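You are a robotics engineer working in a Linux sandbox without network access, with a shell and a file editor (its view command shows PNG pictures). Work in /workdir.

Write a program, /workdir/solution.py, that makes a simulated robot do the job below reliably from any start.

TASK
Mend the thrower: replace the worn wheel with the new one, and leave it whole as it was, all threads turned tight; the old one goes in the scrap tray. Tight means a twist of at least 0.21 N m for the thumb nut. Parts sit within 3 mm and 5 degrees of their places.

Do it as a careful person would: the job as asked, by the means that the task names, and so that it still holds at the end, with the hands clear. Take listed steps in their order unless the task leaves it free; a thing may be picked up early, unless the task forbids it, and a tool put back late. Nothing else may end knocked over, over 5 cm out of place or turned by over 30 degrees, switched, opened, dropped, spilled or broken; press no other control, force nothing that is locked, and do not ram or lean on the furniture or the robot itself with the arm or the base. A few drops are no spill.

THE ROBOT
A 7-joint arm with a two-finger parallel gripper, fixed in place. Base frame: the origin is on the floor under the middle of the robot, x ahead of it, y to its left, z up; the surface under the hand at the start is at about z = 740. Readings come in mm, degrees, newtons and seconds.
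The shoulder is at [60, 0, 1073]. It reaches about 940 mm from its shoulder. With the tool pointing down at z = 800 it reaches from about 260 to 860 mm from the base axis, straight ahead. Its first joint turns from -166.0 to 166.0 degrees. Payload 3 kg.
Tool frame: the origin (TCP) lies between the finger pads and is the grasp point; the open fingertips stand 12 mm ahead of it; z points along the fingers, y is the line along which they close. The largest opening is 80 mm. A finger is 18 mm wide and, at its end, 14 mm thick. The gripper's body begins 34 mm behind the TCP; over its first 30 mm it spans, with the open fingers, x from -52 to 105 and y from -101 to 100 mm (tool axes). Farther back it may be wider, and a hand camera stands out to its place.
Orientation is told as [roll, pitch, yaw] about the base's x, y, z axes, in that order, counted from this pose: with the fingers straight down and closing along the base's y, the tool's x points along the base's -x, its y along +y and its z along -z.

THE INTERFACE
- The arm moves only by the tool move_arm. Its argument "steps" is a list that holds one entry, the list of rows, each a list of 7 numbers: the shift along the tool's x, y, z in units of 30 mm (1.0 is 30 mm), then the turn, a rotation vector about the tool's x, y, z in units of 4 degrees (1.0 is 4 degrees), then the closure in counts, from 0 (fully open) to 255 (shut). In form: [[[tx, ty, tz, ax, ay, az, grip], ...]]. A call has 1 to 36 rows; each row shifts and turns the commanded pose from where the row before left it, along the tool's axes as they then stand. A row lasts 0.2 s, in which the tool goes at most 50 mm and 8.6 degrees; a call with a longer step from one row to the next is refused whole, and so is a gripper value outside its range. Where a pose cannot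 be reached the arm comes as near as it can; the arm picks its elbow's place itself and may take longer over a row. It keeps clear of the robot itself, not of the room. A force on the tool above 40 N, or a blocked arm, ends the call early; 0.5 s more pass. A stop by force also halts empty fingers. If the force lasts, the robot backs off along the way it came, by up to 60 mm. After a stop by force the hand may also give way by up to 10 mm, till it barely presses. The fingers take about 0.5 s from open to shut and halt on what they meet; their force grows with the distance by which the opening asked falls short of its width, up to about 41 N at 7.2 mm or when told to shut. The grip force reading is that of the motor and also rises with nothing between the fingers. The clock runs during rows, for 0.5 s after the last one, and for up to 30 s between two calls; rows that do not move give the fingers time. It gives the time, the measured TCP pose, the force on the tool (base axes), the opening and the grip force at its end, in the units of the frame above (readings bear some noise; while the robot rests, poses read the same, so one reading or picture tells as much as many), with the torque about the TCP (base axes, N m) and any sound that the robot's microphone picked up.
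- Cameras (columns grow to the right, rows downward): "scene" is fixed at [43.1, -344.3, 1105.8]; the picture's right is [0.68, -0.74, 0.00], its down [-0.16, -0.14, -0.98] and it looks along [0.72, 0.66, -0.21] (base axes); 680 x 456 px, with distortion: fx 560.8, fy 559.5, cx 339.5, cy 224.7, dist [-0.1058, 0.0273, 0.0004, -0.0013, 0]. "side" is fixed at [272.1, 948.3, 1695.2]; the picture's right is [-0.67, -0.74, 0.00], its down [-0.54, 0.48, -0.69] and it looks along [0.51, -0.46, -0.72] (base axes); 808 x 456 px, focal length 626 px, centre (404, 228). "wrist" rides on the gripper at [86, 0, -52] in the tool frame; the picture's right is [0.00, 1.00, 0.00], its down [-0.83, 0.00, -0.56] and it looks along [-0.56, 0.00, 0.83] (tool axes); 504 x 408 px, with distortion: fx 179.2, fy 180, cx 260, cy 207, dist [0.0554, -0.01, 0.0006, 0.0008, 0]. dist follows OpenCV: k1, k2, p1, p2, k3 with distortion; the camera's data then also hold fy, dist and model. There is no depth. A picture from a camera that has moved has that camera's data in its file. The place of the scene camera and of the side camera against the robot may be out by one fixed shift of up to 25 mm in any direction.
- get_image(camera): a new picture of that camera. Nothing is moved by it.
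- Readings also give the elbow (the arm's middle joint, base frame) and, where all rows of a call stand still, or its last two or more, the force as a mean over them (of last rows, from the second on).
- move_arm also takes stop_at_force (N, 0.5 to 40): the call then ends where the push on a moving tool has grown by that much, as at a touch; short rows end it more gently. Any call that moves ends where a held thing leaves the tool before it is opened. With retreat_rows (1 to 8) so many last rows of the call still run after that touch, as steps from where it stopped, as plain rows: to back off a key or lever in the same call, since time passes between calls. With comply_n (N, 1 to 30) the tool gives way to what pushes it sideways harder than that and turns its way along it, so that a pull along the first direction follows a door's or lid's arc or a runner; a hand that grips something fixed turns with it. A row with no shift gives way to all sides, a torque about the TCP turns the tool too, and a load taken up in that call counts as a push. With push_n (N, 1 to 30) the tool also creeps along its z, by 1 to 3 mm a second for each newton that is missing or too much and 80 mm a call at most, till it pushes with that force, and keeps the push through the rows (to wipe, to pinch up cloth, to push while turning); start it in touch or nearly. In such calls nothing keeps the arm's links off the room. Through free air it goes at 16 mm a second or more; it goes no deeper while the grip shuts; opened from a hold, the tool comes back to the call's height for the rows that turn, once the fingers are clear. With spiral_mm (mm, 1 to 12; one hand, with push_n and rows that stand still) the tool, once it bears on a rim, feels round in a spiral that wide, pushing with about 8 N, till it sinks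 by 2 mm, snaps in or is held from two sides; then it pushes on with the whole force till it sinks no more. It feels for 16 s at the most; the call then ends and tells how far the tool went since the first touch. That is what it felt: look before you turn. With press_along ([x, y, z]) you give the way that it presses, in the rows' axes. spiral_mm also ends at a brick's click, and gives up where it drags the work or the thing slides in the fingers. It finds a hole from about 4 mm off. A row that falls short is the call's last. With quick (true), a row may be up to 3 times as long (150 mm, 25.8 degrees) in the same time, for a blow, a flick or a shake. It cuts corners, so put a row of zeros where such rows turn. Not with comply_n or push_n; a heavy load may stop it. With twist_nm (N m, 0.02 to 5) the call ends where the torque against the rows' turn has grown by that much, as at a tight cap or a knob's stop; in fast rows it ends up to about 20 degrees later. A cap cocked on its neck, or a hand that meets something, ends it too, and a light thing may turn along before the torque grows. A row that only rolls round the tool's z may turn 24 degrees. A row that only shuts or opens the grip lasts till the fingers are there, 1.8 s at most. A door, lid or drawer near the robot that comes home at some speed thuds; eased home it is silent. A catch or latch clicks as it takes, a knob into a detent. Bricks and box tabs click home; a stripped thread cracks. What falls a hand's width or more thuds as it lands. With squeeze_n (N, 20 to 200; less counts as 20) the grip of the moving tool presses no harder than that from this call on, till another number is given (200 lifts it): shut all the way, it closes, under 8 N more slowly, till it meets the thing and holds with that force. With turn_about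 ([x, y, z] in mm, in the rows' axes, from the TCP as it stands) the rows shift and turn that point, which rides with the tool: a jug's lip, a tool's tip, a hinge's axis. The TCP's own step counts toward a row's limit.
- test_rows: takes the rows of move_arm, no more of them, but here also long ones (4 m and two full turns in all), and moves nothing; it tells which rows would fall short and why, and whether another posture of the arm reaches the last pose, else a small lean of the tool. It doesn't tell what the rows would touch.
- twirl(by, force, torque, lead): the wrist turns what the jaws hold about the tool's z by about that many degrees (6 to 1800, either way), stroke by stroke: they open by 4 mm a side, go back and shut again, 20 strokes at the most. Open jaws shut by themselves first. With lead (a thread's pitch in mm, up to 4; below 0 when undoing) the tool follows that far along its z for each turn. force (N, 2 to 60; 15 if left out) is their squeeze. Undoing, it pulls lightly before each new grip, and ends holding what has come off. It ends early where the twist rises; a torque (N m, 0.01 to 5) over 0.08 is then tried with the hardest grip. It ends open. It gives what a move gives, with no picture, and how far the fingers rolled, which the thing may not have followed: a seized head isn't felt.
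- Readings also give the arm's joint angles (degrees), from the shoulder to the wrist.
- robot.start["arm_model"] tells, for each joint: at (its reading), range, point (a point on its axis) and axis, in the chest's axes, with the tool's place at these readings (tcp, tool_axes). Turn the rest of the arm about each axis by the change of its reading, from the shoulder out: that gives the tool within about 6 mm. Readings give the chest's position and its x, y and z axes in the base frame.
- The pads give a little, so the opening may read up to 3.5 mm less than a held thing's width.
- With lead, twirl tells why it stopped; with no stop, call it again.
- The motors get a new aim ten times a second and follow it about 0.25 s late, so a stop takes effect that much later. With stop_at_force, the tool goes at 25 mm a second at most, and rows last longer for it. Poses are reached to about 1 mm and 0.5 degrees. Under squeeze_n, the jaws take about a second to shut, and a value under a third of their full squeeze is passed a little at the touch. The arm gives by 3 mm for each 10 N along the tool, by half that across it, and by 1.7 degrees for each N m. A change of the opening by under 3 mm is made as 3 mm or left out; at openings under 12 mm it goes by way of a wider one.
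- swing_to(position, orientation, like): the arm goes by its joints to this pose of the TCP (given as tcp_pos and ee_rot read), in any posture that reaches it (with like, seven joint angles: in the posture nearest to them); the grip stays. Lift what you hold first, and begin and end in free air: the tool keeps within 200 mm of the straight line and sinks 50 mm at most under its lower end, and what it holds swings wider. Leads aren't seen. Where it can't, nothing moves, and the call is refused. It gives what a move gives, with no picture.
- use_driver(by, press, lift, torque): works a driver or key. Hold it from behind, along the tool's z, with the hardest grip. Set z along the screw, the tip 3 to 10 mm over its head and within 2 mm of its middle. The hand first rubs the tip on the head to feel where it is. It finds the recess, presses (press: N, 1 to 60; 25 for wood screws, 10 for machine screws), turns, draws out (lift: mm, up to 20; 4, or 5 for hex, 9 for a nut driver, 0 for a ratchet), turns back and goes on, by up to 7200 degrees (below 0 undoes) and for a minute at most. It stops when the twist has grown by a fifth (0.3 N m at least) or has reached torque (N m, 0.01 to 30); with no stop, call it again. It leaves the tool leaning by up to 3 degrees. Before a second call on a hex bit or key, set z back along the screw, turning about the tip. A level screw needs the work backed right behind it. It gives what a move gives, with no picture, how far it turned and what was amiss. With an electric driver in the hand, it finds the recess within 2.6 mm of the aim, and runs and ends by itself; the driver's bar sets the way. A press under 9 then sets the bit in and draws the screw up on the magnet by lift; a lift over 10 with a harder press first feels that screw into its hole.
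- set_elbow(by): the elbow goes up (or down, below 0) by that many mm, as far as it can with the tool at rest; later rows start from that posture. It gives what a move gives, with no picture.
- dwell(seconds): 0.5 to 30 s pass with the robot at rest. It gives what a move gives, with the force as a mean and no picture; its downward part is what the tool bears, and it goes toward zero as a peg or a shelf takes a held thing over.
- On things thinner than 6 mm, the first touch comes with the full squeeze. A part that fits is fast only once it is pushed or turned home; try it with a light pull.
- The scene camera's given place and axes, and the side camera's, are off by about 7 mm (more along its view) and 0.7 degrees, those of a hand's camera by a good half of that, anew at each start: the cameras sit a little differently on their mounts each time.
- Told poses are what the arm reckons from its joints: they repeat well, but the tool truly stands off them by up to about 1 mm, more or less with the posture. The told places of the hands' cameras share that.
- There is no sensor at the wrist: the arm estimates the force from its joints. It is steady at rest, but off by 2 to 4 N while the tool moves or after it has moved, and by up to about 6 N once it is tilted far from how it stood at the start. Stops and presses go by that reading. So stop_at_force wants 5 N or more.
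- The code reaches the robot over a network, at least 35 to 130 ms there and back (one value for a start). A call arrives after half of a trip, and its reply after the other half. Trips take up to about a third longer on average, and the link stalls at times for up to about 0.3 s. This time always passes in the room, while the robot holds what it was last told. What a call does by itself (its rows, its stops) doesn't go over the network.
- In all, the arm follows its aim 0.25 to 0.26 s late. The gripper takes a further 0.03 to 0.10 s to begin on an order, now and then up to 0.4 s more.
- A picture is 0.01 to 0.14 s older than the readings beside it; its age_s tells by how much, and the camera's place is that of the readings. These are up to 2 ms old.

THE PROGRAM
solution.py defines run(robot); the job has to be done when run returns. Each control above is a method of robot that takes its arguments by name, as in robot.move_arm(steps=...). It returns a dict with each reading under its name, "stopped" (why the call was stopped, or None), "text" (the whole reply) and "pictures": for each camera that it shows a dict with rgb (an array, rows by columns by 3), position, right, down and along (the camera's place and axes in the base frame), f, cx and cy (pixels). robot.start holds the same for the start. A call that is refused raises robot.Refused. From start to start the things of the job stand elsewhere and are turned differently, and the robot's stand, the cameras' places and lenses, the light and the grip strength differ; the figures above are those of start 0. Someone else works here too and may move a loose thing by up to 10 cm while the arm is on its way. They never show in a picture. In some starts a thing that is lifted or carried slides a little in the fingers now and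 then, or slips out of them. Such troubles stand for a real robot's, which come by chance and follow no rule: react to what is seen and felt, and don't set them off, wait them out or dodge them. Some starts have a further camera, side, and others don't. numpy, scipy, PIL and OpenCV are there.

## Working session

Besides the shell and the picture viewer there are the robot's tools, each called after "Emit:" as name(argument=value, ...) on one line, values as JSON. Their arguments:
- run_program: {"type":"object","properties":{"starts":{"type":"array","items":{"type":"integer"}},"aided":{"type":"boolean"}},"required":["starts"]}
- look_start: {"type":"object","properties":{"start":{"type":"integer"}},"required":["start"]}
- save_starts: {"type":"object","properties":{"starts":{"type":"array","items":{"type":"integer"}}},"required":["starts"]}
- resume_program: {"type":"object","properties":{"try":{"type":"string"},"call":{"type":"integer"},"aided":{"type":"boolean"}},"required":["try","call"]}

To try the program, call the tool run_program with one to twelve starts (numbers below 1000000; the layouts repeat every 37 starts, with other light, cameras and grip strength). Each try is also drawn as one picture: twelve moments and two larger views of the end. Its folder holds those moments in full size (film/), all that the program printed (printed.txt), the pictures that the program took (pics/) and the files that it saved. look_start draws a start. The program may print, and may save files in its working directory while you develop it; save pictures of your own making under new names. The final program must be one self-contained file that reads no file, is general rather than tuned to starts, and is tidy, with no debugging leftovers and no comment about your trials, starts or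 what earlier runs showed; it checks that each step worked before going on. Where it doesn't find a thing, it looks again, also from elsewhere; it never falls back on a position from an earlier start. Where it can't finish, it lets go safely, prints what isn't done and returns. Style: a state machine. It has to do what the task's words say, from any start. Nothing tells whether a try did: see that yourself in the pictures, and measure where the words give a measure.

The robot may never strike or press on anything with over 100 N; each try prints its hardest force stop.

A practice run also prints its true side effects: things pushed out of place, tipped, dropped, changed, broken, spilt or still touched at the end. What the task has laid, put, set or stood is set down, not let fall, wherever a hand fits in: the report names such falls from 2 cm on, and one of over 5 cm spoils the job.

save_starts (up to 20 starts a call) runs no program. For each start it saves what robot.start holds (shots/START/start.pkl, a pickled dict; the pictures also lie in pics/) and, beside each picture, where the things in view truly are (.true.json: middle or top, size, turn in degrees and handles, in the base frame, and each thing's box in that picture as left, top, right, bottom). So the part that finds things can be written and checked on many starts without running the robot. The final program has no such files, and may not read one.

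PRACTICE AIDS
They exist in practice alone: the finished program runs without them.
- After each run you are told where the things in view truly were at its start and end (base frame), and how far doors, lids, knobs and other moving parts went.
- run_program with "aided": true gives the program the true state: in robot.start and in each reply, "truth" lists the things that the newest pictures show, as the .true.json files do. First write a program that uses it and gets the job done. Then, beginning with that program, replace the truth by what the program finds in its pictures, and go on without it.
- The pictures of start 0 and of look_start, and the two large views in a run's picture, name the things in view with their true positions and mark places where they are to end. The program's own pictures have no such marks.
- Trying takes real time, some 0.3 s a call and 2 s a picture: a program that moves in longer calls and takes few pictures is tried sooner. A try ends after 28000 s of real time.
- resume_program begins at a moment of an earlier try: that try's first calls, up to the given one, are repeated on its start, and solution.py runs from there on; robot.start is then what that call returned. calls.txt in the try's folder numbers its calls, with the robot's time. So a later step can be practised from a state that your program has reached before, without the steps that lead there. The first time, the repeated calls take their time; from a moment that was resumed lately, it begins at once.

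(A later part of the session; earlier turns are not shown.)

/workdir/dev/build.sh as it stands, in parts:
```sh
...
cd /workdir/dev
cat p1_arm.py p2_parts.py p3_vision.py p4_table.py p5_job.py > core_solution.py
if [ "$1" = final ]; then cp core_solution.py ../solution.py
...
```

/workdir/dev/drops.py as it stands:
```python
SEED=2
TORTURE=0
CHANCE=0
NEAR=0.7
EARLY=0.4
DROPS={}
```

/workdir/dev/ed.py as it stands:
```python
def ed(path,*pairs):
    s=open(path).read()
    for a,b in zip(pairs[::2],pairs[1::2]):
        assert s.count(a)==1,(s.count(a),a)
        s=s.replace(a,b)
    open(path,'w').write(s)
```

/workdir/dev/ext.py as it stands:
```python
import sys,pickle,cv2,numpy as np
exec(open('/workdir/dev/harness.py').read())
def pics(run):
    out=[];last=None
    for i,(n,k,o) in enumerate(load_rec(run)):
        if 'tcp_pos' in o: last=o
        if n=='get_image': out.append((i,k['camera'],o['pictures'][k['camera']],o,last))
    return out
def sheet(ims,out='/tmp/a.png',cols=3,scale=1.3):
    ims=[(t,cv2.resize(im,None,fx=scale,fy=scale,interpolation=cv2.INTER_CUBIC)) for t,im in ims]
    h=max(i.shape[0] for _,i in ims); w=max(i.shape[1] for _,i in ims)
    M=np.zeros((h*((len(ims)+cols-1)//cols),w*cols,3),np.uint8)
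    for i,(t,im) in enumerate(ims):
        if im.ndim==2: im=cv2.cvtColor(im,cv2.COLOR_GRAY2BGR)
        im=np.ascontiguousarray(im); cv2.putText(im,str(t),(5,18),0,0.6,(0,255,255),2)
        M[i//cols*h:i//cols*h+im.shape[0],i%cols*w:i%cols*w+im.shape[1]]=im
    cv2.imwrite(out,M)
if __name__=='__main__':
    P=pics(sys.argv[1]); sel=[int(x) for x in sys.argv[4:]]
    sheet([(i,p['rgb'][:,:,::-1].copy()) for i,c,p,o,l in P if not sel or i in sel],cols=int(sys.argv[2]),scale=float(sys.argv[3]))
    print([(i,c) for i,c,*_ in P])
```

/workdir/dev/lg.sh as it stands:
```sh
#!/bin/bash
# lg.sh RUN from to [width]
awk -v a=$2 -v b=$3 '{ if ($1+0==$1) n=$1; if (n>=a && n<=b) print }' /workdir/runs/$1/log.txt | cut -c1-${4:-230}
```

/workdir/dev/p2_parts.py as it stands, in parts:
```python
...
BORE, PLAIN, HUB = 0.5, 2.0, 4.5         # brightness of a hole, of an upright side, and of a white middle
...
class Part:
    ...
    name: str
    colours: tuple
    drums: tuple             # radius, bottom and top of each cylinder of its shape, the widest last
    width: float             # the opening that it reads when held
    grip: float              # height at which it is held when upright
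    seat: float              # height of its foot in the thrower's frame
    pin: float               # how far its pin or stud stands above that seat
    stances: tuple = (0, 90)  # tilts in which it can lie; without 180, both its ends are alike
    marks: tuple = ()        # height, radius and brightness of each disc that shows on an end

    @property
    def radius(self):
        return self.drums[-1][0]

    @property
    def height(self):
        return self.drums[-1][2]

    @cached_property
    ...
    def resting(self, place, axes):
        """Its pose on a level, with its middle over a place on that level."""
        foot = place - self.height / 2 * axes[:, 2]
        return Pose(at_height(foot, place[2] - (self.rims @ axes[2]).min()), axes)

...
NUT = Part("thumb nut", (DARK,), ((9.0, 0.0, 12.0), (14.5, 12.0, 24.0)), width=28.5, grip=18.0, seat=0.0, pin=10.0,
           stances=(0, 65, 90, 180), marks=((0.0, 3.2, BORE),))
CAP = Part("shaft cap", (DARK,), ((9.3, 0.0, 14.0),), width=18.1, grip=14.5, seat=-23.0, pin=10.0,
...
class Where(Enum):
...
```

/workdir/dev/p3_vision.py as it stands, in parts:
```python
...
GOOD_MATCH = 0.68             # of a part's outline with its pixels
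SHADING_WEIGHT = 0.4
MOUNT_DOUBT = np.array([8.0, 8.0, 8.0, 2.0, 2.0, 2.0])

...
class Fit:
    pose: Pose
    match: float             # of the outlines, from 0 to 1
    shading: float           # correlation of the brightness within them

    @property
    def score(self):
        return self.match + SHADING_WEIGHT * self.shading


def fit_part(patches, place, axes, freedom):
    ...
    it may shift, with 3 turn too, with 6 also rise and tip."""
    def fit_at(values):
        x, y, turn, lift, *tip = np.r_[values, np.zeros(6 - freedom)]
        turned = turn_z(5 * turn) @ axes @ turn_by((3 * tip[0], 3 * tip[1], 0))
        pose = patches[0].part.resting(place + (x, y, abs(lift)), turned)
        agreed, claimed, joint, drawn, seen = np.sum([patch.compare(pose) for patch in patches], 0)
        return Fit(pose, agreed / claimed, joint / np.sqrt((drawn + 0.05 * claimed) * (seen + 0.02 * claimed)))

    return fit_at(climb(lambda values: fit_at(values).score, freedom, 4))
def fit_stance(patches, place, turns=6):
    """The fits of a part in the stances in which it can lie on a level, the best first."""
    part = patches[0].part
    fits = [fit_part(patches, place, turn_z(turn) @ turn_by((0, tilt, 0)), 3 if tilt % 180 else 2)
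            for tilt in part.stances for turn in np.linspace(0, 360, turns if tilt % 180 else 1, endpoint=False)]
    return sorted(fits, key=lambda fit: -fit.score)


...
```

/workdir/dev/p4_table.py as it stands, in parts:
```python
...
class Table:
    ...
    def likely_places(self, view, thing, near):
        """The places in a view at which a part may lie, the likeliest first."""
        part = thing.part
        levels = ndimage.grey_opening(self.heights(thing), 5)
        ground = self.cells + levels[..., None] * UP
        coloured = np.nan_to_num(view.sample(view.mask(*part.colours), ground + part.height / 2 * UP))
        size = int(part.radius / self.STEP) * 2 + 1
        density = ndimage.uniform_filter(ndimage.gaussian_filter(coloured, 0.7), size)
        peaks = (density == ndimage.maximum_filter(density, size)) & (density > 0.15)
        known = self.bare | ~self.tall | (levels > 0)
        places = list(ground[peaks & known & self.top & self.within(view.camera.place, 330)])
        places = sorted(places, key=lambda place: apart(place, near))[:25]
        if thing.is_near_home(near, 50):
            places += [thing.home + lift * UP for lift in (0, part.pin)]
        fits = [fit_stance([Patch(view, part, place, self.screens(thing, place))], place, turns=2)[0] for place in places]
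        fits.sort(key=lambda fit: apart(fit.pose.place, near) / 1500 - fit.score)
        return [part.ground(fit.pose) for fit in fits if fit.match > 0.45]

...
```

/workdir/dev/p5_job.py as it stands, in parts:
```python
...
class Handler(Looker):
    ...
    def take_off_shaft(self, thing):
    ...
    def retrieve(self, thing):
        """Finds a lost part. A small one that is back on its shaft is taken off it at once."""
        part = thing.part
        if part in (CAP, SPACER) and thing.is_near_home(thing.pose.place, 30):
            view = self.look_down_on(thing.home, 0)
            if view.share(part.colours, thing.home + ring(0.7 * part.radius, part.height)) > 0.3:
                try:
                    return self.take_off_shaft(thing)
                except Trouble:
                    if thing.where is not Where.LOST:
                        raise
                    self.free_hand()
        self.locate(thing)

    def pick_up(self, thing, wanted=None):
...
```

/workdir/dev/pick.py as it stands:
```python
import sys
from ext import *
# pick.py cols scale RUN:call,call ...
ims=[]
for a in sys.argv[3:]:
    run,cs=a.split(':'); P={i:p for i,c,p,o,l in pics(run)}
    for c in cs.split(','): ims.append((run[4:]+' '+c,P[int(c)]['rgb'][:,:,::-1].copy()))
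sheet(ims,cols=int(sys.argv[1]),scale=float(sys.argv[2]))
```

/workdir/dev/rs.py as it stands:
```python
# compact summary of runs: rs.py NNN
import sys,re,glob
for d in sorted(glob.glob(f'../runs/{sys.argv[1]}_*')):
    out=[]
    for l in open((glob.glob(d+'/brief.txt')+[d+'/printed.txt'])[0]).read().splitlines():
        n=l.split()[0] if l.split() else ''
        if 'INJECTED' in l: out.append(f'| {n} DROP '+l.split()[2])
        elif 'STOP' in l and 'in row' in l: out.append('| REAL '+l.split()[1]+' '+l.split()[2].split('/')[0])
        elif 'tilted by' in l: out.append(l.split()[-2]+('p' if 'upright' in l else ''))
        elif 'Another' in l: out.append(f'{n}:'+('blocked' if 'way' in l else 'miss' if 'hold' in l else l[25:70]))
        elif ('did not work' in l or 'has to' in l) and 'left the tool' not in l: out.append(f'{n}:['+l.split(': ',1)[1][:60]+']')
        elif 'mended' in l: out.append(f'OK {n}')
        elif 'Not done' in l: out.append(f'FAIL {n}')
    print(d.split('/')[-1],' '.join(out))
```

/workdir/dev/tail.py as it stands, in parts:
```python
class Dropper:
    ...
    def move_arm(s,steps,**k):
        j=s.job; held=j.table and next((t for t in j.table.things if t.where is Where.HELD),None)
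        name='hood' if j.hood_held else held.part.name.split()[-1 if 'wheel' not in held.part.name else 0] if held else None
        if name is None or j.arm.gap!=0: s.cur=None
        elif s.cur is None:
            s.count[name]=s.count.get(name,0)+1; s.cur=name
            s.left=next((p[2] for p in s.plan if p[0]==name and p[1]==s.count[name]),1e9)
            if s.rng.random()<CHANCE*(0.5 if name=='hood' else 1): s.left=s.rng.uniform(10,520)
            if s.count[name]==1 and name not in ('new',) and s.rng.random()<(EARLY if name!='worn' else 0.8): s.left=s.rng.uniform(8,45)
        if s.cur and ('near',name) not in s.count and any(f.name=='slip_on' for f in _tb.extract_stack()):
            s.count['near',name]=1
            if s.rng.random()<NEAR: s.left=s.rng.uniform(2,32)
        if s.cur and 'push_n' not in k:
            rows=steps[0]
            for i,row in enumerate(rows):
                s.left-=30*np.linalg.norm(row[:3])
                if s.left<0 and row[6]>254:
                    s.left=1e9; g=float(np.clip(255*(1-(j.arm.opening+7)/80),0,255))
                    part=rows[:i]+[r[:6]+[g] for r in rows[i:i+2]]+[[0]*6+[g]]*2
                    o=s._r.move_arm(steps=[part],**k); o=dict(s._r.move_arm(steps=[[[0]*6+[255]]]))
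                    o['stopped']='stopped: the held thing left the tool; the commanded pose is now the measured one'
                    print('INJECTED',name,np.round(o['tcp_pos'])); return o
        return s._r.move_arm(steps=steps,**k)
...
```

```bash
cd /workdir/dev; python - <<'E'
from ed import ed
ed('p2_parts.py','''    marks: tuple = ()        # height, radius and brightness of each disc that shows on an end
''','''    marks: tuple = ()        # height, radius and brightness of each disc that shows on an end
    shading: float = 0.4     # how much its shading tells of its stance, beside its outline
''','''marks=((0.0, 3.2, BORE),))''','''marks=((0.0, 3.2, BORE),), shading=0.2)''')
ed('p3_vision.py','''SHADING_WEIGHT = 0.4
''','',
'''    shading: float           # correlation of the brightness within them

    @property
    def score(self):
        return self.match + SHADING_WEIGHT * self.shading
''','''    score: float             # that, and how well the brightness within them agrees
''',
'''    def fit_at(values):
        x, y, turn, lift, *tip''','''    part = patches[0].part

    def fit_at(values):
        x, y, turn, lift, *tip''',
'''        pose = patches[0].part.resting(''','''        pose = part.resting(''',
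'''        return Fit(pose, agreed / claimed, joint / np.sqrt((drawn + 0.05 * claimed) * (seen + 0.02 * claimed)))
''','''        shading = joint / np.sqrt((drawn + 0.05 * claimed) * (seen + 0.02 * claimed))
        return Fit(pose, agreed / claimed, agreed / claimed + part.shading * shading)
''')
ed('p4_table.py','for lift in (0, part.pin)]','for lift in (0, part.pin / 2, part.pin)]')
ed('p5_job.py','''                self.take_off_shaft(thing)
            if thing.where is Where.LOST:
                self.retrieve(thing)
            if thing.where is Where.HELD:
                return True
''','''                self.take_off_shaft(thing)
                return True
            if thing.where is Where.LOST:
                self.retrieve(thing)
            if thing.where is Where.HELD:
                return False
''')
E
printf 'SEED=3\nTORTURE=0\nCHANCE=0.2\nNEAR=0.12\nEARLY=0.06\nDROPS={}\n' > drops.py; sed -i "s/(EARLY if name!='worn' else 0.8)/EARLY/" tail.py; ./build.sh; mkdir -p v3; cp p?_*.py v3/
```

```text
(no output)
```

Emit:
run_program(starts=[165,169,171,153,187,188,189,190,192,193], aided=true)

```text
start 165: the program ran to its end; ended at 1556 s after 656 calls; force stops 0; side effects: none; picture: runs/031_start165/film.png
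truly, at the start (base frame, mm): drive wheel middle [700.0, 357.0, 809.0], turned -90.0 degrees; new wheel middle [760.0, 14.0, 754.0], turned 62.0 degrees; brass spacer middle [700.0, 243.0, 827.0], turned -90.0 degrees; blue hood middle [725.0, 300.0, 831.0], turned -90.0 degrees; thumb nut middle [781.0, 372.0, 867.0], turned -90.0 degrees; thumb nut middle [781.0, 228.0, 867.0], turned -90.0 degrees; worn wheel middle [700.0, 243.0, 809.0], turned -90.0 degrees; thrower scrap top [815.0, -120.0, 744.0], turned -90.0 degrees
truly, at the end (base frame, mm): drive wheel middle [700.0, 357.0, 809.0], turned -90.0 degrees; brass spacer middle [700.0, 357.0, 827.0], turned -90.0 degrees; new wheel middle [760.0, 14.0, 754.0], turned 62.0 degrees; brass spacer middle [699.0, 245.0, 841.0], turned -98.0 degrees; blue hood middle [571.0, 581.0, 788.0], turned -90.0 degrees; shaft cap middle [700.0, 357.0, 839.0], turned -90.0 degrees; shaft cap middle [476.0, 291.0, 747.0], turned -90.0 degrees; thumb nut middle [536.0, 231.0, 752.0], turned -173.0 degrees; thumb nut middle [555.0, 333.0, 752.0], turned 76.0 degrees; worn wheel middle [700.0, 243.0, 809.0], turned -90.0 degrees; thrower scrap top [815.0, -120.0, 744.0], turned -90.0 degrees; scrap tray middle [815.0, -120.0, 755.0], turned -90.0 degrees; tennis ball middle [1040.0, -100.0, 776.0], turned -90.0 degrees; tennis ball middle [1035.0, -185.0, 776.0], turned -90.0 degrees; tennis ball middle [1115.0, -60.0, 776.0], turned -90.0 degrees; green ball tray middle [1075.0, -140.0, 765.0], turned -90.0 degrees

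start 169: the program ran to its end; ended at 962 s after 348 calls; force stops 0; side effects: none; picture: runs/031_start169/film.png
truly, at the start (base frame, mm): drive wheel middle [700.0, 357.0, 809.0], turned -90.0 degrees; brass spacer middle [700.0, 357.0, 827.0], turned -90.0 degrees; new wheel middle [647.0, 74.0, 754.0], turned -74.0 degrees; blue hood middle [725.0, 300.0, 831.0], turned -90.0 degrees; thumb nut middle [781.0, 372.0, 867.0], turned -90.0 degrees; thumb nut middle [781.0, 228.0, 867.0], turned -90.0 degrees; thrower scrap top [826.0, 84.0, 744.0], turned -177.0 degrees
truly, at the end (base frame, mm): drive wheel middle [700.0, 357.0, 809.0], turned -90.0 degrees; brass spacer middle [700.0, 357.0, 827.0], turned -90.0 degrees; new wheel middle [700.0, 243.0, 809.0], turned -89.0 degrees; blue hood middle [726.0, 301.0, 831.0], turned -90.0 degrees; thumb nut middle [781.0, 372.0, 867.0], turned -96.0 degrees; thumb nut middle [781.0, 228.0, 867.0], turned 65.0 degrees; worn wheel middle [826.0, 83.0, 758.0], turned -30.0 degrees; thrower scrap top [827.0, 84.0, 744.0], turned -177.0 degrees; scrap tray middle [827.0, 84.0, 755.0], turned -177.0 degrees; ball thrower leaflet middle [969.0, 678.0, 873.0], turned -95.0 degrees

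start 171: the program ran to its end; ended at 1290 s after 530 calls; force stops 0; side effects: none; picture: runs/031_start171/film.png
truly, at the start (base frame, mm): drive wheel middle [650.0, 357.0, 809.0], turned -90.0 degrees; new wheel middle [534.0, 14.0, 754.0], turned -121.0 degrees; blue hood middle [675.0, 300.0, 831.0], turned -90.0 degrees; thumb nut middle [731.0, 372.0, 867.0], turned -90.0 degrees; thumb nut middle [731.0, 228.0, 867.0], turned -90.0 degrees; worn wheel middle [650.0, 243.0, 809.0], turned -90.0 degrees; thrower scrap top [768.0, 91.0, 744.0], turned -35.0 degrees
truly, at the end (base frame, mm): new wheel middle [650.0, 243.0, 809.0], turned -150.0 degrees; blue hood middle [675.0, 300.0, 831.0], turned -90.0 degrees; thumb nut middle [731.0, 372.0, 867.0], turned -159.0 degrees; thumb nut middle [731.0, 228.0, 867.0], turned -107.0 degrees; worn wheel middle [771.0, 91.0, 758.0], turned 33.0 degrees; thrower scrap top [768.0, 91.0, 744.0], turned -35.0 degrees; scrap tray middle [768.0, 91.0, 755.0], turned -35.0 degrees; ball thrower leaflet middle [913.0, 554.0, 873.0], turned -95.0 degrees

start 153: the program ran to its end; ended at 2730 s after 1412 calls; force stops 0; side effects: none; picture: runs/031_start153/film.png
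truly, at the start (base frame, mm): drive wheel middle [600.0, 457.0, 809.0], turned -90.0 degrees; new wheel middle [730.0, 201.0, 754.0], turned 67.0 degrees; blue hood middle [625.0, 400.0, 831.0], turned -90.0 degrees; thumb nut middle [681.0, 472.0, 867.0], turned -90.0 degrees; thumb nut middle [681.0, 328.0, 867.0], turned -90.0 degrees; thrower scrap top [715.0, -20.0, 744.0], turned -90.0 degrees
truly, at the end (base frame, mm): drive wheel middle [600.0, 457.0, 809.0], turned -90.0 degrees; brass spacer middle [600.0, 457.0, 827.0], turned -90.0 degrees; new wheel middle [600.0, 343.0, 809.0], turned 92.0 degrees; brass spacer middle [601.0, 357.0, 835.0], turned 129.0 degrees; blue hood middle [471.0, 80.0, 788.0], turned -90.0 degrees; shaft cap middle [600.0, 457.0, 839.0], turned -90.0 degrees; shaft cap middle [475.0, 330.0, 747.0], turned -90.0 degrees; thumb nut middle [434.0, 490.0, 752.0], turned 72.0 degrees; thumb nut middle [416.0, 390.0, 752.0], turned 76.0 degrees; worn wheel middle [717.0, -19.0, 758.0], turned -90.0 degrees; thrower scrap top [716.0, -20.0, 744.0], turned -90.0 degrees; ball thrower leaflet middle [877.0, 678.0, 873.0], turned -81.0 degrees

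start 187: the program ran to its end; ended at 1050 s after 438 calls; force stops 1, the hardest at 40 N; side effects: none; picture: runs/031_start187/film.png
truly, at the start (base frame, mm): drive wheel middle [600.0, 457.0, 809.0], turned -90.0 degrees; new wheel middle [624.0, 135.0, 754.0], turned 54.0 degrees; blue hood middle [625.0, 400.0, 831.0], turned -90.0 degrees; thumb nut middle [681.0, 472.0, 867.0], turned -90.0 degrees; thumb nut middle [681.0, 328.0, 867.0], turned -90.0 degrees; worn wheel middle [600.0, 343.0, 809.0], turned -90.0 degrees; thrower scrap top [715.0, -20.0, 744.0], turned -90.0 degrees
truly, at the end (base frame, mm): new wheel middle [600.0, 343.0, 809.0], turned -92.0 degrees; blue hood middle [626.0, 400.0, 831.0], turned -90.0 degrees; thumb nut middle [681.0, 472.0, 867.0], turned -90.0 degrees; thumb nut middle [681.0, 328.0, 867.0], turned 72.0 degrees; worn wheel middle [715.0, -20.0, 758.0], turned -90.0 degrees; thrower scrap top [715.0, -20.0, 744.0], turned -90.0 degrees; ball thrower leaflet middle [882.0, 721.0, 873.0], turned -95.0 degrees

start 188: the program ran to its end; ended at 1605 s after 619 calls; force stops 0; side effects: none; picture: runs/031_start188/film.png
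truly, at the start (base frame, mm): new wheel middle [776.0, 350.0, 754.0], turned -10.0 degrees; blue hood middle [625.0, 500.0, 831.0], turned -90.0 degrees; thumb nut middle [681.0, 572.0, 867.0], turned -90.0 degrees; thumb nut middle [681.0, 428.0, 867.0], turned -90.0 degrees; thrower scrap top [644.0, 287.0, 744.0], turned -89.0 degrees
truly, at the end (base frame, mm): new wheel middle [600.0, 443.0, 809.0], turned -30.0 degrees; blue hood middle [625.0, 500.0, 831.0], turned -90.0 degrees; thumb nut middle [681.0, 572.0, 867.0], turned 162.0 degrees; thumb nut middle [681.0, 428.0, 867.0], turned -101.0 degrees; worn wheel middle [646.0, 287.0, 758.0], turned -91.0 degrees; thrower scrap top [645.0, 287.0, 744.0], turned -89.0 degrees; scrap tray middle [645.0, 287.0, 755.0], turned -89.0 degrees

start 189: the program ran to its end; ended at 1696 s after 616 calls; force stops 0; side effects: none; picture: runs/031_start189/film.png
truly, at the start (base frame, mm): drive wheel middle [600.0, 557.0, 809.0], turned -90.0 degrees; brass spacer middle [600.0, 557.0, 827.0], turned -90.0 degrees; new wheel middle [666.0, 284.0, 754.0], turned 83.0 degrees; blue hood middle [625.0, 500.0, 831.0], turned -90.0 degrees; shaft cap middle [600.0, 557.0, 839.0], turned -90.0 degrees; thumb nut middle [681.0, 572.0, 867.0], turned -90.0 degrees; thumb nut middle [681.0, 428.0, 867.0], turned -90.0 degrees; thrower scrap top [715.0, 80.0, 744.0], turned -90.0 degrees
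truly, at the end (base frame, mm): drive wheel middle [600.0, 557.0, 809.0], turned -90.0 degrees; brass spacer middle [600.0, 557.0, 827.0], turned -90.0 degrees; new wheel middle [600.0, 443.0, 809.0], turned 29.0 degrees; blue hood middle [626.0, 500.0, 831.0], turned -90.0 degrees; shaft cap middle [600.0, 557.0, 839.0], turned -90.0 degrees; thumb nut middle [681.0, 572.0, 867.0], turned -117.0 degrees; thumb nut middle [681.0, 428.0, 867.0], turned 72.0 degrees; worn wheel middle [714.0, 80.0, 758.0], turned -90.0 degrees; thrower scrap top [715.0, 80.0, 744.0], turned -90.0 degrees; ball thrower leaflet middle [936.0, 814.0, 873.0], turned -106.0 degrees

start 190: the program ran to its end; ended at 860 s after 360 calls; force stops 1, the hardest at 40 N; side effects: none; picture: runs/031_start190/film.png
truly, at the start (base frame, mm): drive wheel middle [600.0, 457.0, 809.0], turned -90.0 degrees; new wheel middle [730.0, 200.0, 754.0], turned 67.0 degrees; blue hood middle [625.0, 400.0, 831.0], turned -90.0 degrees; thumb nut middle [681.0, 472.0, 867.0], turned -90.0 degrees; thumb nut middle [681.0, 328.0, 867.0], turned -90.0 degrees; worn wheel middle [600.0, 343.0, 809.0], turned -90.0 degrees; thrower scrap top [715.0, -20.0, 744.0], turned -90.0 degrees
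truly, at the end (base frame, mm): new wheel middle [600.0, 343.0, 809.0], turned 87.0 degrees; blue hood middle [625.0, 400.0, 831.0], turned -90.0 degrees; thumb nut middle [681.0, 472.0, 867.0], turned 138.0 degrees; thumb nut middle [681.0, 328.0, 867.0], turned 61.0 degrees; thrower scrap top [715.0, -20.0, 744.0], turned -90.0 degrees; ball thrower leaflet middle [878.0, 678.0, 873.0], turned -81.0 degrees

start 192: the program ran to its end; ended at 1499 s after 595 calls; force stops 1, the hardest at 40 N; side effects: none; picture: runs/031_start192/film.png
truly, at the start (base frame, mm): drive wheel middle [650.0, 457.0, 809.0], turned -90.0 degrees; new wheel middle [613.0, 62.0, 754.0], turned -126.0 degrees; blue hood middle [675.0, 400.0, 831.0], turned -90.0 degrees; thumb nut middle [731.0, 472.0, 867.0], turned -90.0 degrees; thumb nut middle [731.0, 328.0, 867.0], turned -90.0 degrees; thrower scrap top [765.0, 202.0, 744.0], turned -167.0 degrees
truly, at the end (base frame, mm): new wheel middle [650.0, 343.0, 809.0], turned -150.0 degrees; blue hood middle [675.0, 400.0, 831.0], turned -90.0 degrees; thumb nut middle [731.0, 472.0, 867.0], turned -98.0 degrees; thumb nut middle [731.0, 328.0, 867.0], turned -123.0 degrees; worn wheel middle [764.0, 202.0, 758.0], turned -130.0 degrees; thrower scrap top [766.0, 202.0, 744.0], turned -167.0 degrees; scrap tray middle [766.0, 202.0, 755.0], turned -167.0 degrees; ball thrower leaflet middle [963.0, 717.0, 873.0], turned -88.0 degrees

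start 193: the program ran to its end; ended at 1121 s after 420 calls; force stops 0; side effects: none; picture: runs/031_start193/film.png
truly, at the start (base frame, mm): new wheel middle [577.0, 280.0, 754.0], turned 95.0 degrees; blue hood middle [625.0, 500.0, 831.0], turned -90.0 degrees; thumb nut middle [681.0, 572.0, 867.0], turned -90.0 degrees; thumb nut middle [681.0, 428.0, 867.0], turned -90.0 degrees; thrower scrap top [715.0, 80.0, 744.0], turned -90.0 degrees; scrap tray middle [715.0, 80.0, 755.0], turned -90.0 degrees
truly, at the end (base frame, mm): new wheel middle [600.0, 443.0, 809.0], turned -90.0 degrees; blue hood middle [625.0, 500.0, 831.0], turned -90.0 degrees; thumb nut middle [681.0, 572.0, 867.0], turned -102.0 degrees; thumb nut middle [681.0, 428.0, 867.0], turned -129.0 degrees; worn wheel middle [717.0, 80.0, 758.0], turned -90.0 degrees; thrower scrap top [716.0, 80.0, 744.0], turned -90.0 degrees
```

```bash
cd /workdir/dev; python rs.py 031 | cut -c1-1100; grep "STOP" ../runs/031_*/brief.txt | grep -v "left the tool" | cut -c1-220
```

```text
031_start153 0p | 42 DROP nut 42:[the hand does not hold the thumb nut.] 0 | 63 DROP nut 0 | 213 DROP spacer 44 60 58 113 48 129 119 593:[the spacer is nowhere to be seen.] 123 66 68 42 50 45 56 50 969:[the spacer could not be picked up.] 62 123 84 60 60 1161:miss 68 121 112 1407:[the spacer could not be picked up.] FAIL 1409
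031_start165 0p | 43 DROP nut 180 65 | 149 DROP hood | 199 DROP spacer 310:[the spacer is nowhere to be seen.] 121 119 410:miss 120 428:miss 60 42 460:miss 124 119 492:miss 119 510:miss 512:[the spacer could not be picked up.] 60 531:miss 124 120 120 577:miss 118 595:miss 116 613:miss 62 631:miss 124 649:miss 651:[the spacer could not be picked up.] FAIL 653
031_start169 0p | 134 DROP spacer OK 347
031_start171 0p | 131 DROP worn 1 | 152 DROP worn 0 0 | 221 DROP spacer 0 0p | 302 DROP cap | 314 DROP cap 0p 65 90 0p OK 525
031_start187 0p | REAL 108 ull_cap | 184 DROP cap 180 203:miss 180 90 0p | 276 DROP cap 0 0 OK 436
031_start188 0p | 90 DROP nut 180 65 | 175 DROP cap 180 90 0p | 278 DROP new 0 | 299 DROP new 0 | 320 DROP new 0 | 375 DROP cap | 402 DROP cap 0p | 482 DROP nut 0 OK 611
031_start189 0p | 89 DROP nut 180 65 0p | 181 DROP cap 180 180 180 90 90 | 282 DROP cap 90 301:blocked 90 320:blocked 90 | 342 DROP cap 90 0p | 473 DROP hood OK 611
031_start190 0p | REAL 107 ull_cap | 200 DROP hood | 273 DROP nut 90 0p OK 358
031_start192 0p | 44 DROP nut 180 65 | 133 DROP nut 0 | 189 DROP cap 0p | REAL 274 fit_spacer 274:d: the arm was stopped in row 1: the force on 0p | 295 DROP spacer 0p | 338 DROP spacer 0p | 390 DROP hood | 464 DROP nut 180 65 OK 588
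031_start193 0p | 124 DROP cap | 199 DROP spacer 0 | 291 DROP nut 0 OK 417
../runs/031_start187/brief.txt:  STOP 108 ull_cap/put_aside/park/set_down/touch_down/creep stopped in row 11: the force on the tool passed its limit at 40 N (the readings are from after the stop); the commanded pose is n
../runs/031_start190/brief.txt:  STOP 107 ull_cap/put_aside/park/set_down/touch_down/creep stopped in row 11: the force on the tool passed its limit at 40 N (the readings are from after the stop); the commanded pose is n
../runs/031_start192/brief.txt:  STOP 274 fit_spacer/fetch/pick_up/take/set_gap stopped in row 1: the force on the tool passed its limit at 40 N (the readings are from after the stop); the commanded pose is now
```

```bash
cd /workdir/dev; ./lg.sh 031_start165 195 216 200 | cut -c1-200; ./lg.sh 031_start153 208 232 200 | cut -c1-200;  ./lg.sh 031_start187 105 110 220; ./lg.sh 031_start192 268 278 220; grep -h "brass spacer" ../runs/031_start165/log.txt ../runs/031_start153/log.txt | grep -o "^[0-9]* \|brass spacer \[[^]]*\] y[-0-9]* t[0-9]*" | tr '\n' ' ' | cut -c1-1800
```

```text
195 take_spacer/take_off_shaft/take/approach/creep 566.8 7 p 699.8 244.3 836.7 r -0.1 0.0 -0.1 F 0.7 0.2 -0.4 Mz 0.11 op 41.2 0.1 stop=12.0  
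196 take_spacer/take_off_shaft/take/set_gap 567.8 1 p 699.7 244.2 836.6 r -0.1 0.0 -0.1 F 0.2 0.3 -0.6 Mz 0.08 op 23.1 41.0 sque=200  
197 take_spacer/take_off_shaft/lift/rise 569.5 6 p 699.9 244.1 851.4 r -0.1 0.0 -0.1 F 0.6 1.1 -1.6 Mz -0.07 op 23.1 40.9  
198 take_spacer/take_off_shaft/rise 570.5 2 p 700.2 243.5 871.1 r -0.1 0.0 -0.1 F 1.1 1.4 -0.8 Mz -0.04 op 23.1 40.9  
>> INJECTED spacer [666. 268. 901.]
199 take_spacer/put_aside/park/travel/cross/glide 573.7 16 p 665.7 268.3 901.0 r -0.1 -0.2 6.7 F 0.1 0.3 0.5 Mz 0.12 op 0.0 31.5 stopped: the held thing left the tool 
>> That did not work: the arm was stopped: the held thing left the tool.
>> Next: take the spacer off.
200 recover/free_hand/set_gap 574.7 1 p 665.7 268.3 901.1 r -0.1 -0.2 6.7 F 0.1 0.3 0.5 Mz 0.12 op 14.1 0.1 sque=200  
201 recover/free_hand/rise 575.5 1 p 665.6 268.3 902.1 r -0.1 -0.2 6.7 F 0.2 0.4 -1.0 Mz 0.09 op 14.1 0.1  
202 search/look_down_on/look_from/travel/cross/glide 576.9 4 p 693.0 280.2 961.6 r 0.1 0.2 23.7 F 0.1 1.2 -1.0 Mz 0.1 op 80.0 0.1  
203 trieve/locate/search/look_down_on/look_from/look PIC brass spacer [699.0, 245.0, 841.0] y-98 t32
204 ieve/locate/examine/look_from/travel/cross/glide 579.4 4 p 768.6 270.8 901.2 r 0.1 0.2 20.9 F 0.5 0.7 0.2 Mz -0.06 op 80.0 0.0  
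205 e/locate/examine/look_from/travel/approach/creep 580.2 1 p 769.2 271.6 898.1 r 0.1 0.2 20.9 F 0.4 1.5 1.1 Mz 0.06 op 80.0 0.0 stop=12.0  
206 put_aside/retrieve/locate/examine/look_from/look PIC 
207 ieve/locate/examine/look_from/travel/cross/glide 583.6 13 p 688.4 272.7 902.0 r 0.0 -0.2 -59.2 F -0.1 1.2 -0.9 Mz 0.2 op 80.0 0.1  
208 e/locate/examine/look_from/travel/approach/creep 584.4 1 p 688.4 272.3 897.9 r -0.1 -0.2 -59.1 F 0.5 -0.2 0.7 Mz 0.32 op 80.0 0.1 stop=12.0  
209 put_aside/retrieve/locate/examine/look_from/look PIC 
210 ieve/locate/examine/look_from/travel/cross/glide 590.9 29 p 730.3 231.6 901.8 r -0.1 0.1 151.1 F -0.6 2.3 0.1 Mz 0.08 op 80.0 0.1  
211 e/locate/examine/look_from/travel/approach/creep 591.7 1 p 729.5 232.7 897.3 r -0.1 0.1 151.0 F 0.5 1.1 1.4 Mz 0.09 op 80.0 0.1 stop=12.0  
212 put_aside/retrieve/locate/examine/look_from/look PIC 
213 ieve/locate/examine/look_from/travel/cross/glide 597.0 19 p 758.6 271.8 916.1 r 0.4 0.0 21.1 F 0.0 0.9 -0.2 Mz -0.02 op 80.0 0.1  
214 put_aside/retrieve/locate/examine/look_from/look PIC 
215 ieve/locate/examine/look_from/travel/cross/glide 600.0 11 p 677.9 271.4 916.4 r 0.1 0.1 -58.9 F 0.8 1.1 -0.1 Mz 0.11 op 80.0 0.1  
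216 put_aside/retrieve/locate/examine/look_from/look PIC 
208 fit_spacer/fetch/pick_up/take/approach/creep 487.1 14 p 474.7 431.1 753.6 r 0.1 0.1 -0.1 F 0.0 -4.1 0.9 Mz -0.12 op 40.9 0.1 stop=12.0  
209 fit_spacer/fetch/pick_up/take/set_gap 488.1 1 p 474.7 430.9 753.7 r 0.1 0.1 -0.1 F 0.0 -4.2 1.0 Mz -0.12 op 22.5 36.6 sque=200  
210 fit_spacer/fetch/pick_up/lift/approach/creep 489.5 4 p 474.9 430.9 769.3 r 0.2 0.1 -0.1 F -1.8 -3.7 -0.2 Mz -0.22 op 22.5 37.1 stop=20  
211 fit_spacer/bring_over_seat/travel/cross/glide 492.9 14 p 601.4 343.6 902.3 r 0.2 0.2 0.5 F -1.9 -1.7 -0.2 Mz -0.07 op 22.5 37.0  
212 fit_spacer/bring_over_seat/travel/approach/creep 494.7 6 p 601.4 344.0 876.2 r 0.2 0.2 0.5 F 0.2 -2.8 0.8 Mz 0.0 op 22.5 37.1 stop=12.0  
>> INJECTED spacer [601. 344. 859.]
213 fit_spacer/slip_on/touch_down/creep 498.1 18 p 600.9 344.2 859.3 r 0.1 0.2 0.5 F 0.2 -3.8 2.3 Mz 0.06 op 0.0 28.8 stop=7.0 stopped: the held thing left the tool 
>> That did not work: the arm was stopped: the held thing left the tool.
>> Next: put the spacer back.
214 recover/free_hand/set_gap 499.1 1 p 600.9 344.2 859.3 r 0.1 0.2 0.5 F 0.3 -3.8 2.3 Mz 0.06 op 14.0 0.1 sque=200  
215 recover/free_hand/rise 500.5 4 p 601.3 343.8 901.5 r 0.1 0.2 0.5 F -0.3 -2.8 1.2 Mz -0.38 op 14.0 0.1  
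216 trieve/look_down_on/look_from/travel/cross/glide 502.1 5 p 625.8 359.5 900.9 r -0.1 -0.1 32.6 F 1.1 -2.4 1.0 Mz -0.26 op 79.8 0.1  
217 tch/pick_up/retrieve/look_down_on/look_from/look PIC brass spacer [601.0, 357.0, 835.0] y129 t90
218 search/look_down_on/look_from/travel/cross/glide 503.5 3 p 626.3 360.0 961.5 r -0.1 -0.2 32.5 F 0.6 -1.7 2.0 Mz -0.12 op 79.8 0.0  
219 trieve/locate/search/look_down_on/look_from/look PIC 
220 ieve/locate/examine/look_from/travel/cross/glide 505.9 5 p 637.9 466.9 901.4 r 0.2 0.0 38.8 F -0.8 -1.4 -0.1 Mz -0.23 op 79.8 0.0  
221 e/locate/examine/look_from/travel/approach/creep 506.7 1 p 637.9 466.7 897.1 r 0.2 0.0 38.7 F -1.2 -1.3 2.3 Mz -0.02 op 79.8 0.1 stop=12.0  
222 h/pick_up/retrieve/locate/examine/look_from/look PIC 
223 ieve/locate/examine/look_from/travel/cross/glide 510.1 13 p 560.4 442.6 901.3 r 0.0 -0.1 -41.2 F -0.6 -2.1 -0.5 Mz -0.11 op 79.8 0.1  
224 e/locate/examine/look_from/travel/approach/creep 510.9 1 p 560.4 442.7 897.0 r 0.0 -0.1 -41.1 F -0.3 -1.8 0.4 Mz 0.02 op 79.8 0.0 stop=12.0  
225 h/pick_up/retrieve/locate/examine/look_from/look PIC 
226 ieve/locate/examine/look_from/travel/cross/glide 517.6 29 p 612.9 418.0 901.1 r 0.1 0.3 169.4 F 1.4 -2.5 1.0 Mz -0.08 op 79.8 0.1  
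227 e/locate/examine/look_from/travel/approach/creep 518.4 1 p 612.4 417.6 897.6 r 0.1 0.3 169.3 F 2.3 -2.7 1.1 Mz -0.12 op 79.8 0.1 stop=12.0  
228 h/pick_up/retrieve/locate/examine/look_from/look PIC 
229 search/look_down_on/look_from/travel/cross/glide 523.9 20 p 507.7 285.3 961.1 r 0.0 0.0 32.5 F 1.1 -2.1 0.6 Mz 0.05 op 79.8 0.1  
230 trieve/locate/search/look_down_on/look_from/look PIC 
231 ieve/locate/examine/look_from/travel/cross/glide 526.5 6 p 628.6 350.5 900.8 r -0.1 0.2 31.7 F -0.5 -3.3 0.8 Mz -0.42 op 79.8 0.1  
232 e/locate/examine/look_from/travel/approach/creep 527.3 1 p 628.3 350.5 897.5 r -0.1 0.2 31.7 F -1.2 -3.6 0.8 Mz -0.24 op 79.8 0.2 stop=12.0  
105 pull_cap/put_aside/park/travel/approach/creep 297.4 15 p 394.8 310.8 829.0 r 0.2 -0.1 -39.8 F 0.4 -0.5 1.2 Mz -0.04 op 18.0 40.8 stop=12.0  
106 pull_cap/put_aside/park/look PIC shaft cap [395.0, 311.0, 821.0] y-130 t1
107 pull_cap/put_aside/park/set_down/creep 300.4 11 p 394.9 311.1 774.8 r 0.2 -0.1 -39.8 F 0.5 -0.9 -0.5 Mz 0.11 op 18.0 41.3 stop=12.0  
108 ull_cap/put_aside/park/set_down/touch_down/creep 303.0 12 p 394.9 310.6 755.1 r 0.2 -0.1 -39.8 F -1.0 1.8 -0.5 Mz -0.03 op 18.0 40.6 stop=7.0 stopped in row 11: the force on the tool passed its limit at 40 N (the rea
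109 pull_cap/put_aside/park/set_down/set_gap 304.0 1 p 394.9 310.6 755.0 r 0.2 -0.1 -39.8 F 0.7 1.1 -1.3 Mz -0.05 op 30.0 0.1 sque=200  
110 pull_cap/put_aside/park/set_down/rise 305.1 3 p 394.8 310.1 779.8 r 0.2 -0.1 -39.9 F 0.3 0.6 -2.5 Mz -0.23 op 30.0 0.0  
268 e/locate/examine/look_from/travel/approach/creep 693.8 18 p 492.3 156.2 815.5 r 0.1 -0.1 152.6 F 0.8 -0.7 -1.0 Mz -0.09 op 80.0 0.0 stop=12.0  
269 h/pick_up/retrieve/locate/examine/look_from/look PIC 
>> The spacer is upright on the table, with room round it, tilted by 0 degrees.
270 fit_spacer/fetch/pick_up/travel/cross/glide 696.6 6 p 466.2 170.5 902.6 r 0.0 0.1 150.0 F 2.0 0.5 -0.5 Mz -0.01 op 41.0 0.1  
271 fit_spacer/fetch/pick_up/travel/approach/creep 700.6 17 p 466.4 170.7 819.4 r 0.0 0.0 150.0 F 0.5 -1.7 -0.4 Mz -0.04 op 41.0 0.0 stop=12.0  
272 fit_spacer/fetch/pick_up/sees/look PIC 
273 fit_spacer/fetch/pick_up/take/approach/creep 704.1 14 p 465.8 170.8 755.0 r 0.0 0.0 150.0 F 2.0 -1.3 -0.7 Mz -0.21 op 41.0 0.0 stop=12.0  
274 fit_spacer/fetch/pick_up/take/set_gap 705.2 1 p 465.7 170.7 755.2 r 0.0 0.0 150.0 F 0.0 0.3 1.0 Mz -0.01 op 22.8 36.1 sque=200 stopped in row 1: the force on the tool passed its limit at 40 N (the readings are from a
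>> Another look is needed: the arm was stopped in row 1: the force on the tool passed its limit at 40 N (the readings are from after the stop).
275 fit_spacer/fetch/pick_up/free_hand/set_gap 706.0 1 p 465.7 170.7 755.1 r 0.0 0.0 150.0 F 0.6 -1.7 -2.0 Mz -0.02 op 36.9 0.0 sque=200  
276 fit_spacer/fetch/pick_up/free_hand/rise 709.2 13 p 465.0 170.7 902.6 r 0.0 0.1 150.0 F -0.2 -0.6 -1.8 Mz -0.07 op 36.9 0.2  
277 search/look_down_on/look_from/travel/cross/glide 713.1 17 p 494.0 181.5 963.3 r -0.1 0.1 22.6 F -1.8 -1.1 -1.8 Mz -0.15 op 79.6 0.0  
278 trieve/locate/search/look_down_on/look_from/look PIC brass spacer [467.0, 170.0, 744.0] y-93 t0
2  brass spacer [700.0, 243.0, 827.0] y-90 t0 76  brass spacer [700.0, 357.0, 827.0] y-90 t0 153  brass spacer [700.0, 243.0, 827.0] y-91 t0 203  brass spacer [699.0, 245.0, 841.0] y-98 t32 86  brass spacer [600.0, 457.0, 827.0] y-90 t0 128  brass spacer [600.0, 343.0, 827.0] y-90 t0 162  brass spacer [475.0, 431.0, 820.0] y-100 t0 168  brass spacer [474.0, 430.0, 744.0] y-101 t0 217  brass spacer [601.0, 357.0, 835.0] y129 t90 
```

```bash
cd /workdir/dev; grep -n "examine/look_from/look PIC\|>> The" ../runs/031_start153/log.txt | head -14 | cut -c1-110; python pick.py 3 1.1 031_start165:206,209,212 031_start153:233,236,239
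```

```text
22:21 survey/locate/examine/look_from/look PIC tennis ball [1015.0, 40.0, 776.0] y-90 t0; green ball tray [975
25:24 survey/locate/examine/look_from/look PIC 
28:27 survey/locate/examine/look_from/look PIC 
29:>> The new wheel is upright on the table, with room round it, tilted by 0 degrees.
54:48 put_aside/retrieve/locate/examine/look_from/look PIC drive wheel [600.0, 457.0, 809.0] y-90 t0
56:50 put_aside/retrieve/locate/examine/look_from/look PIC 
58:52 put_aside/retrieve/locate/examine/look_from/look PIC 
63:>> The thumb nut is found somewhere else, tilted by 0 degrees.
79:69 put_aside/retrieve/locate/examine/look_from/look PIC 
81:71 put_aside/retrieve/locate/examine/look_from/look PIC 
83:73 put_aside/retrieve/locate/examine/look_from/look PIC 
88:>> The thumb nut is found somewhere else, tilted by 0 degrees.
244:222 h/pick_up/retrieve/locate/examine/look_from/look PIC 
247:225 h/pick_up/retrieve/locate/examine/look_from/look PIC 
```

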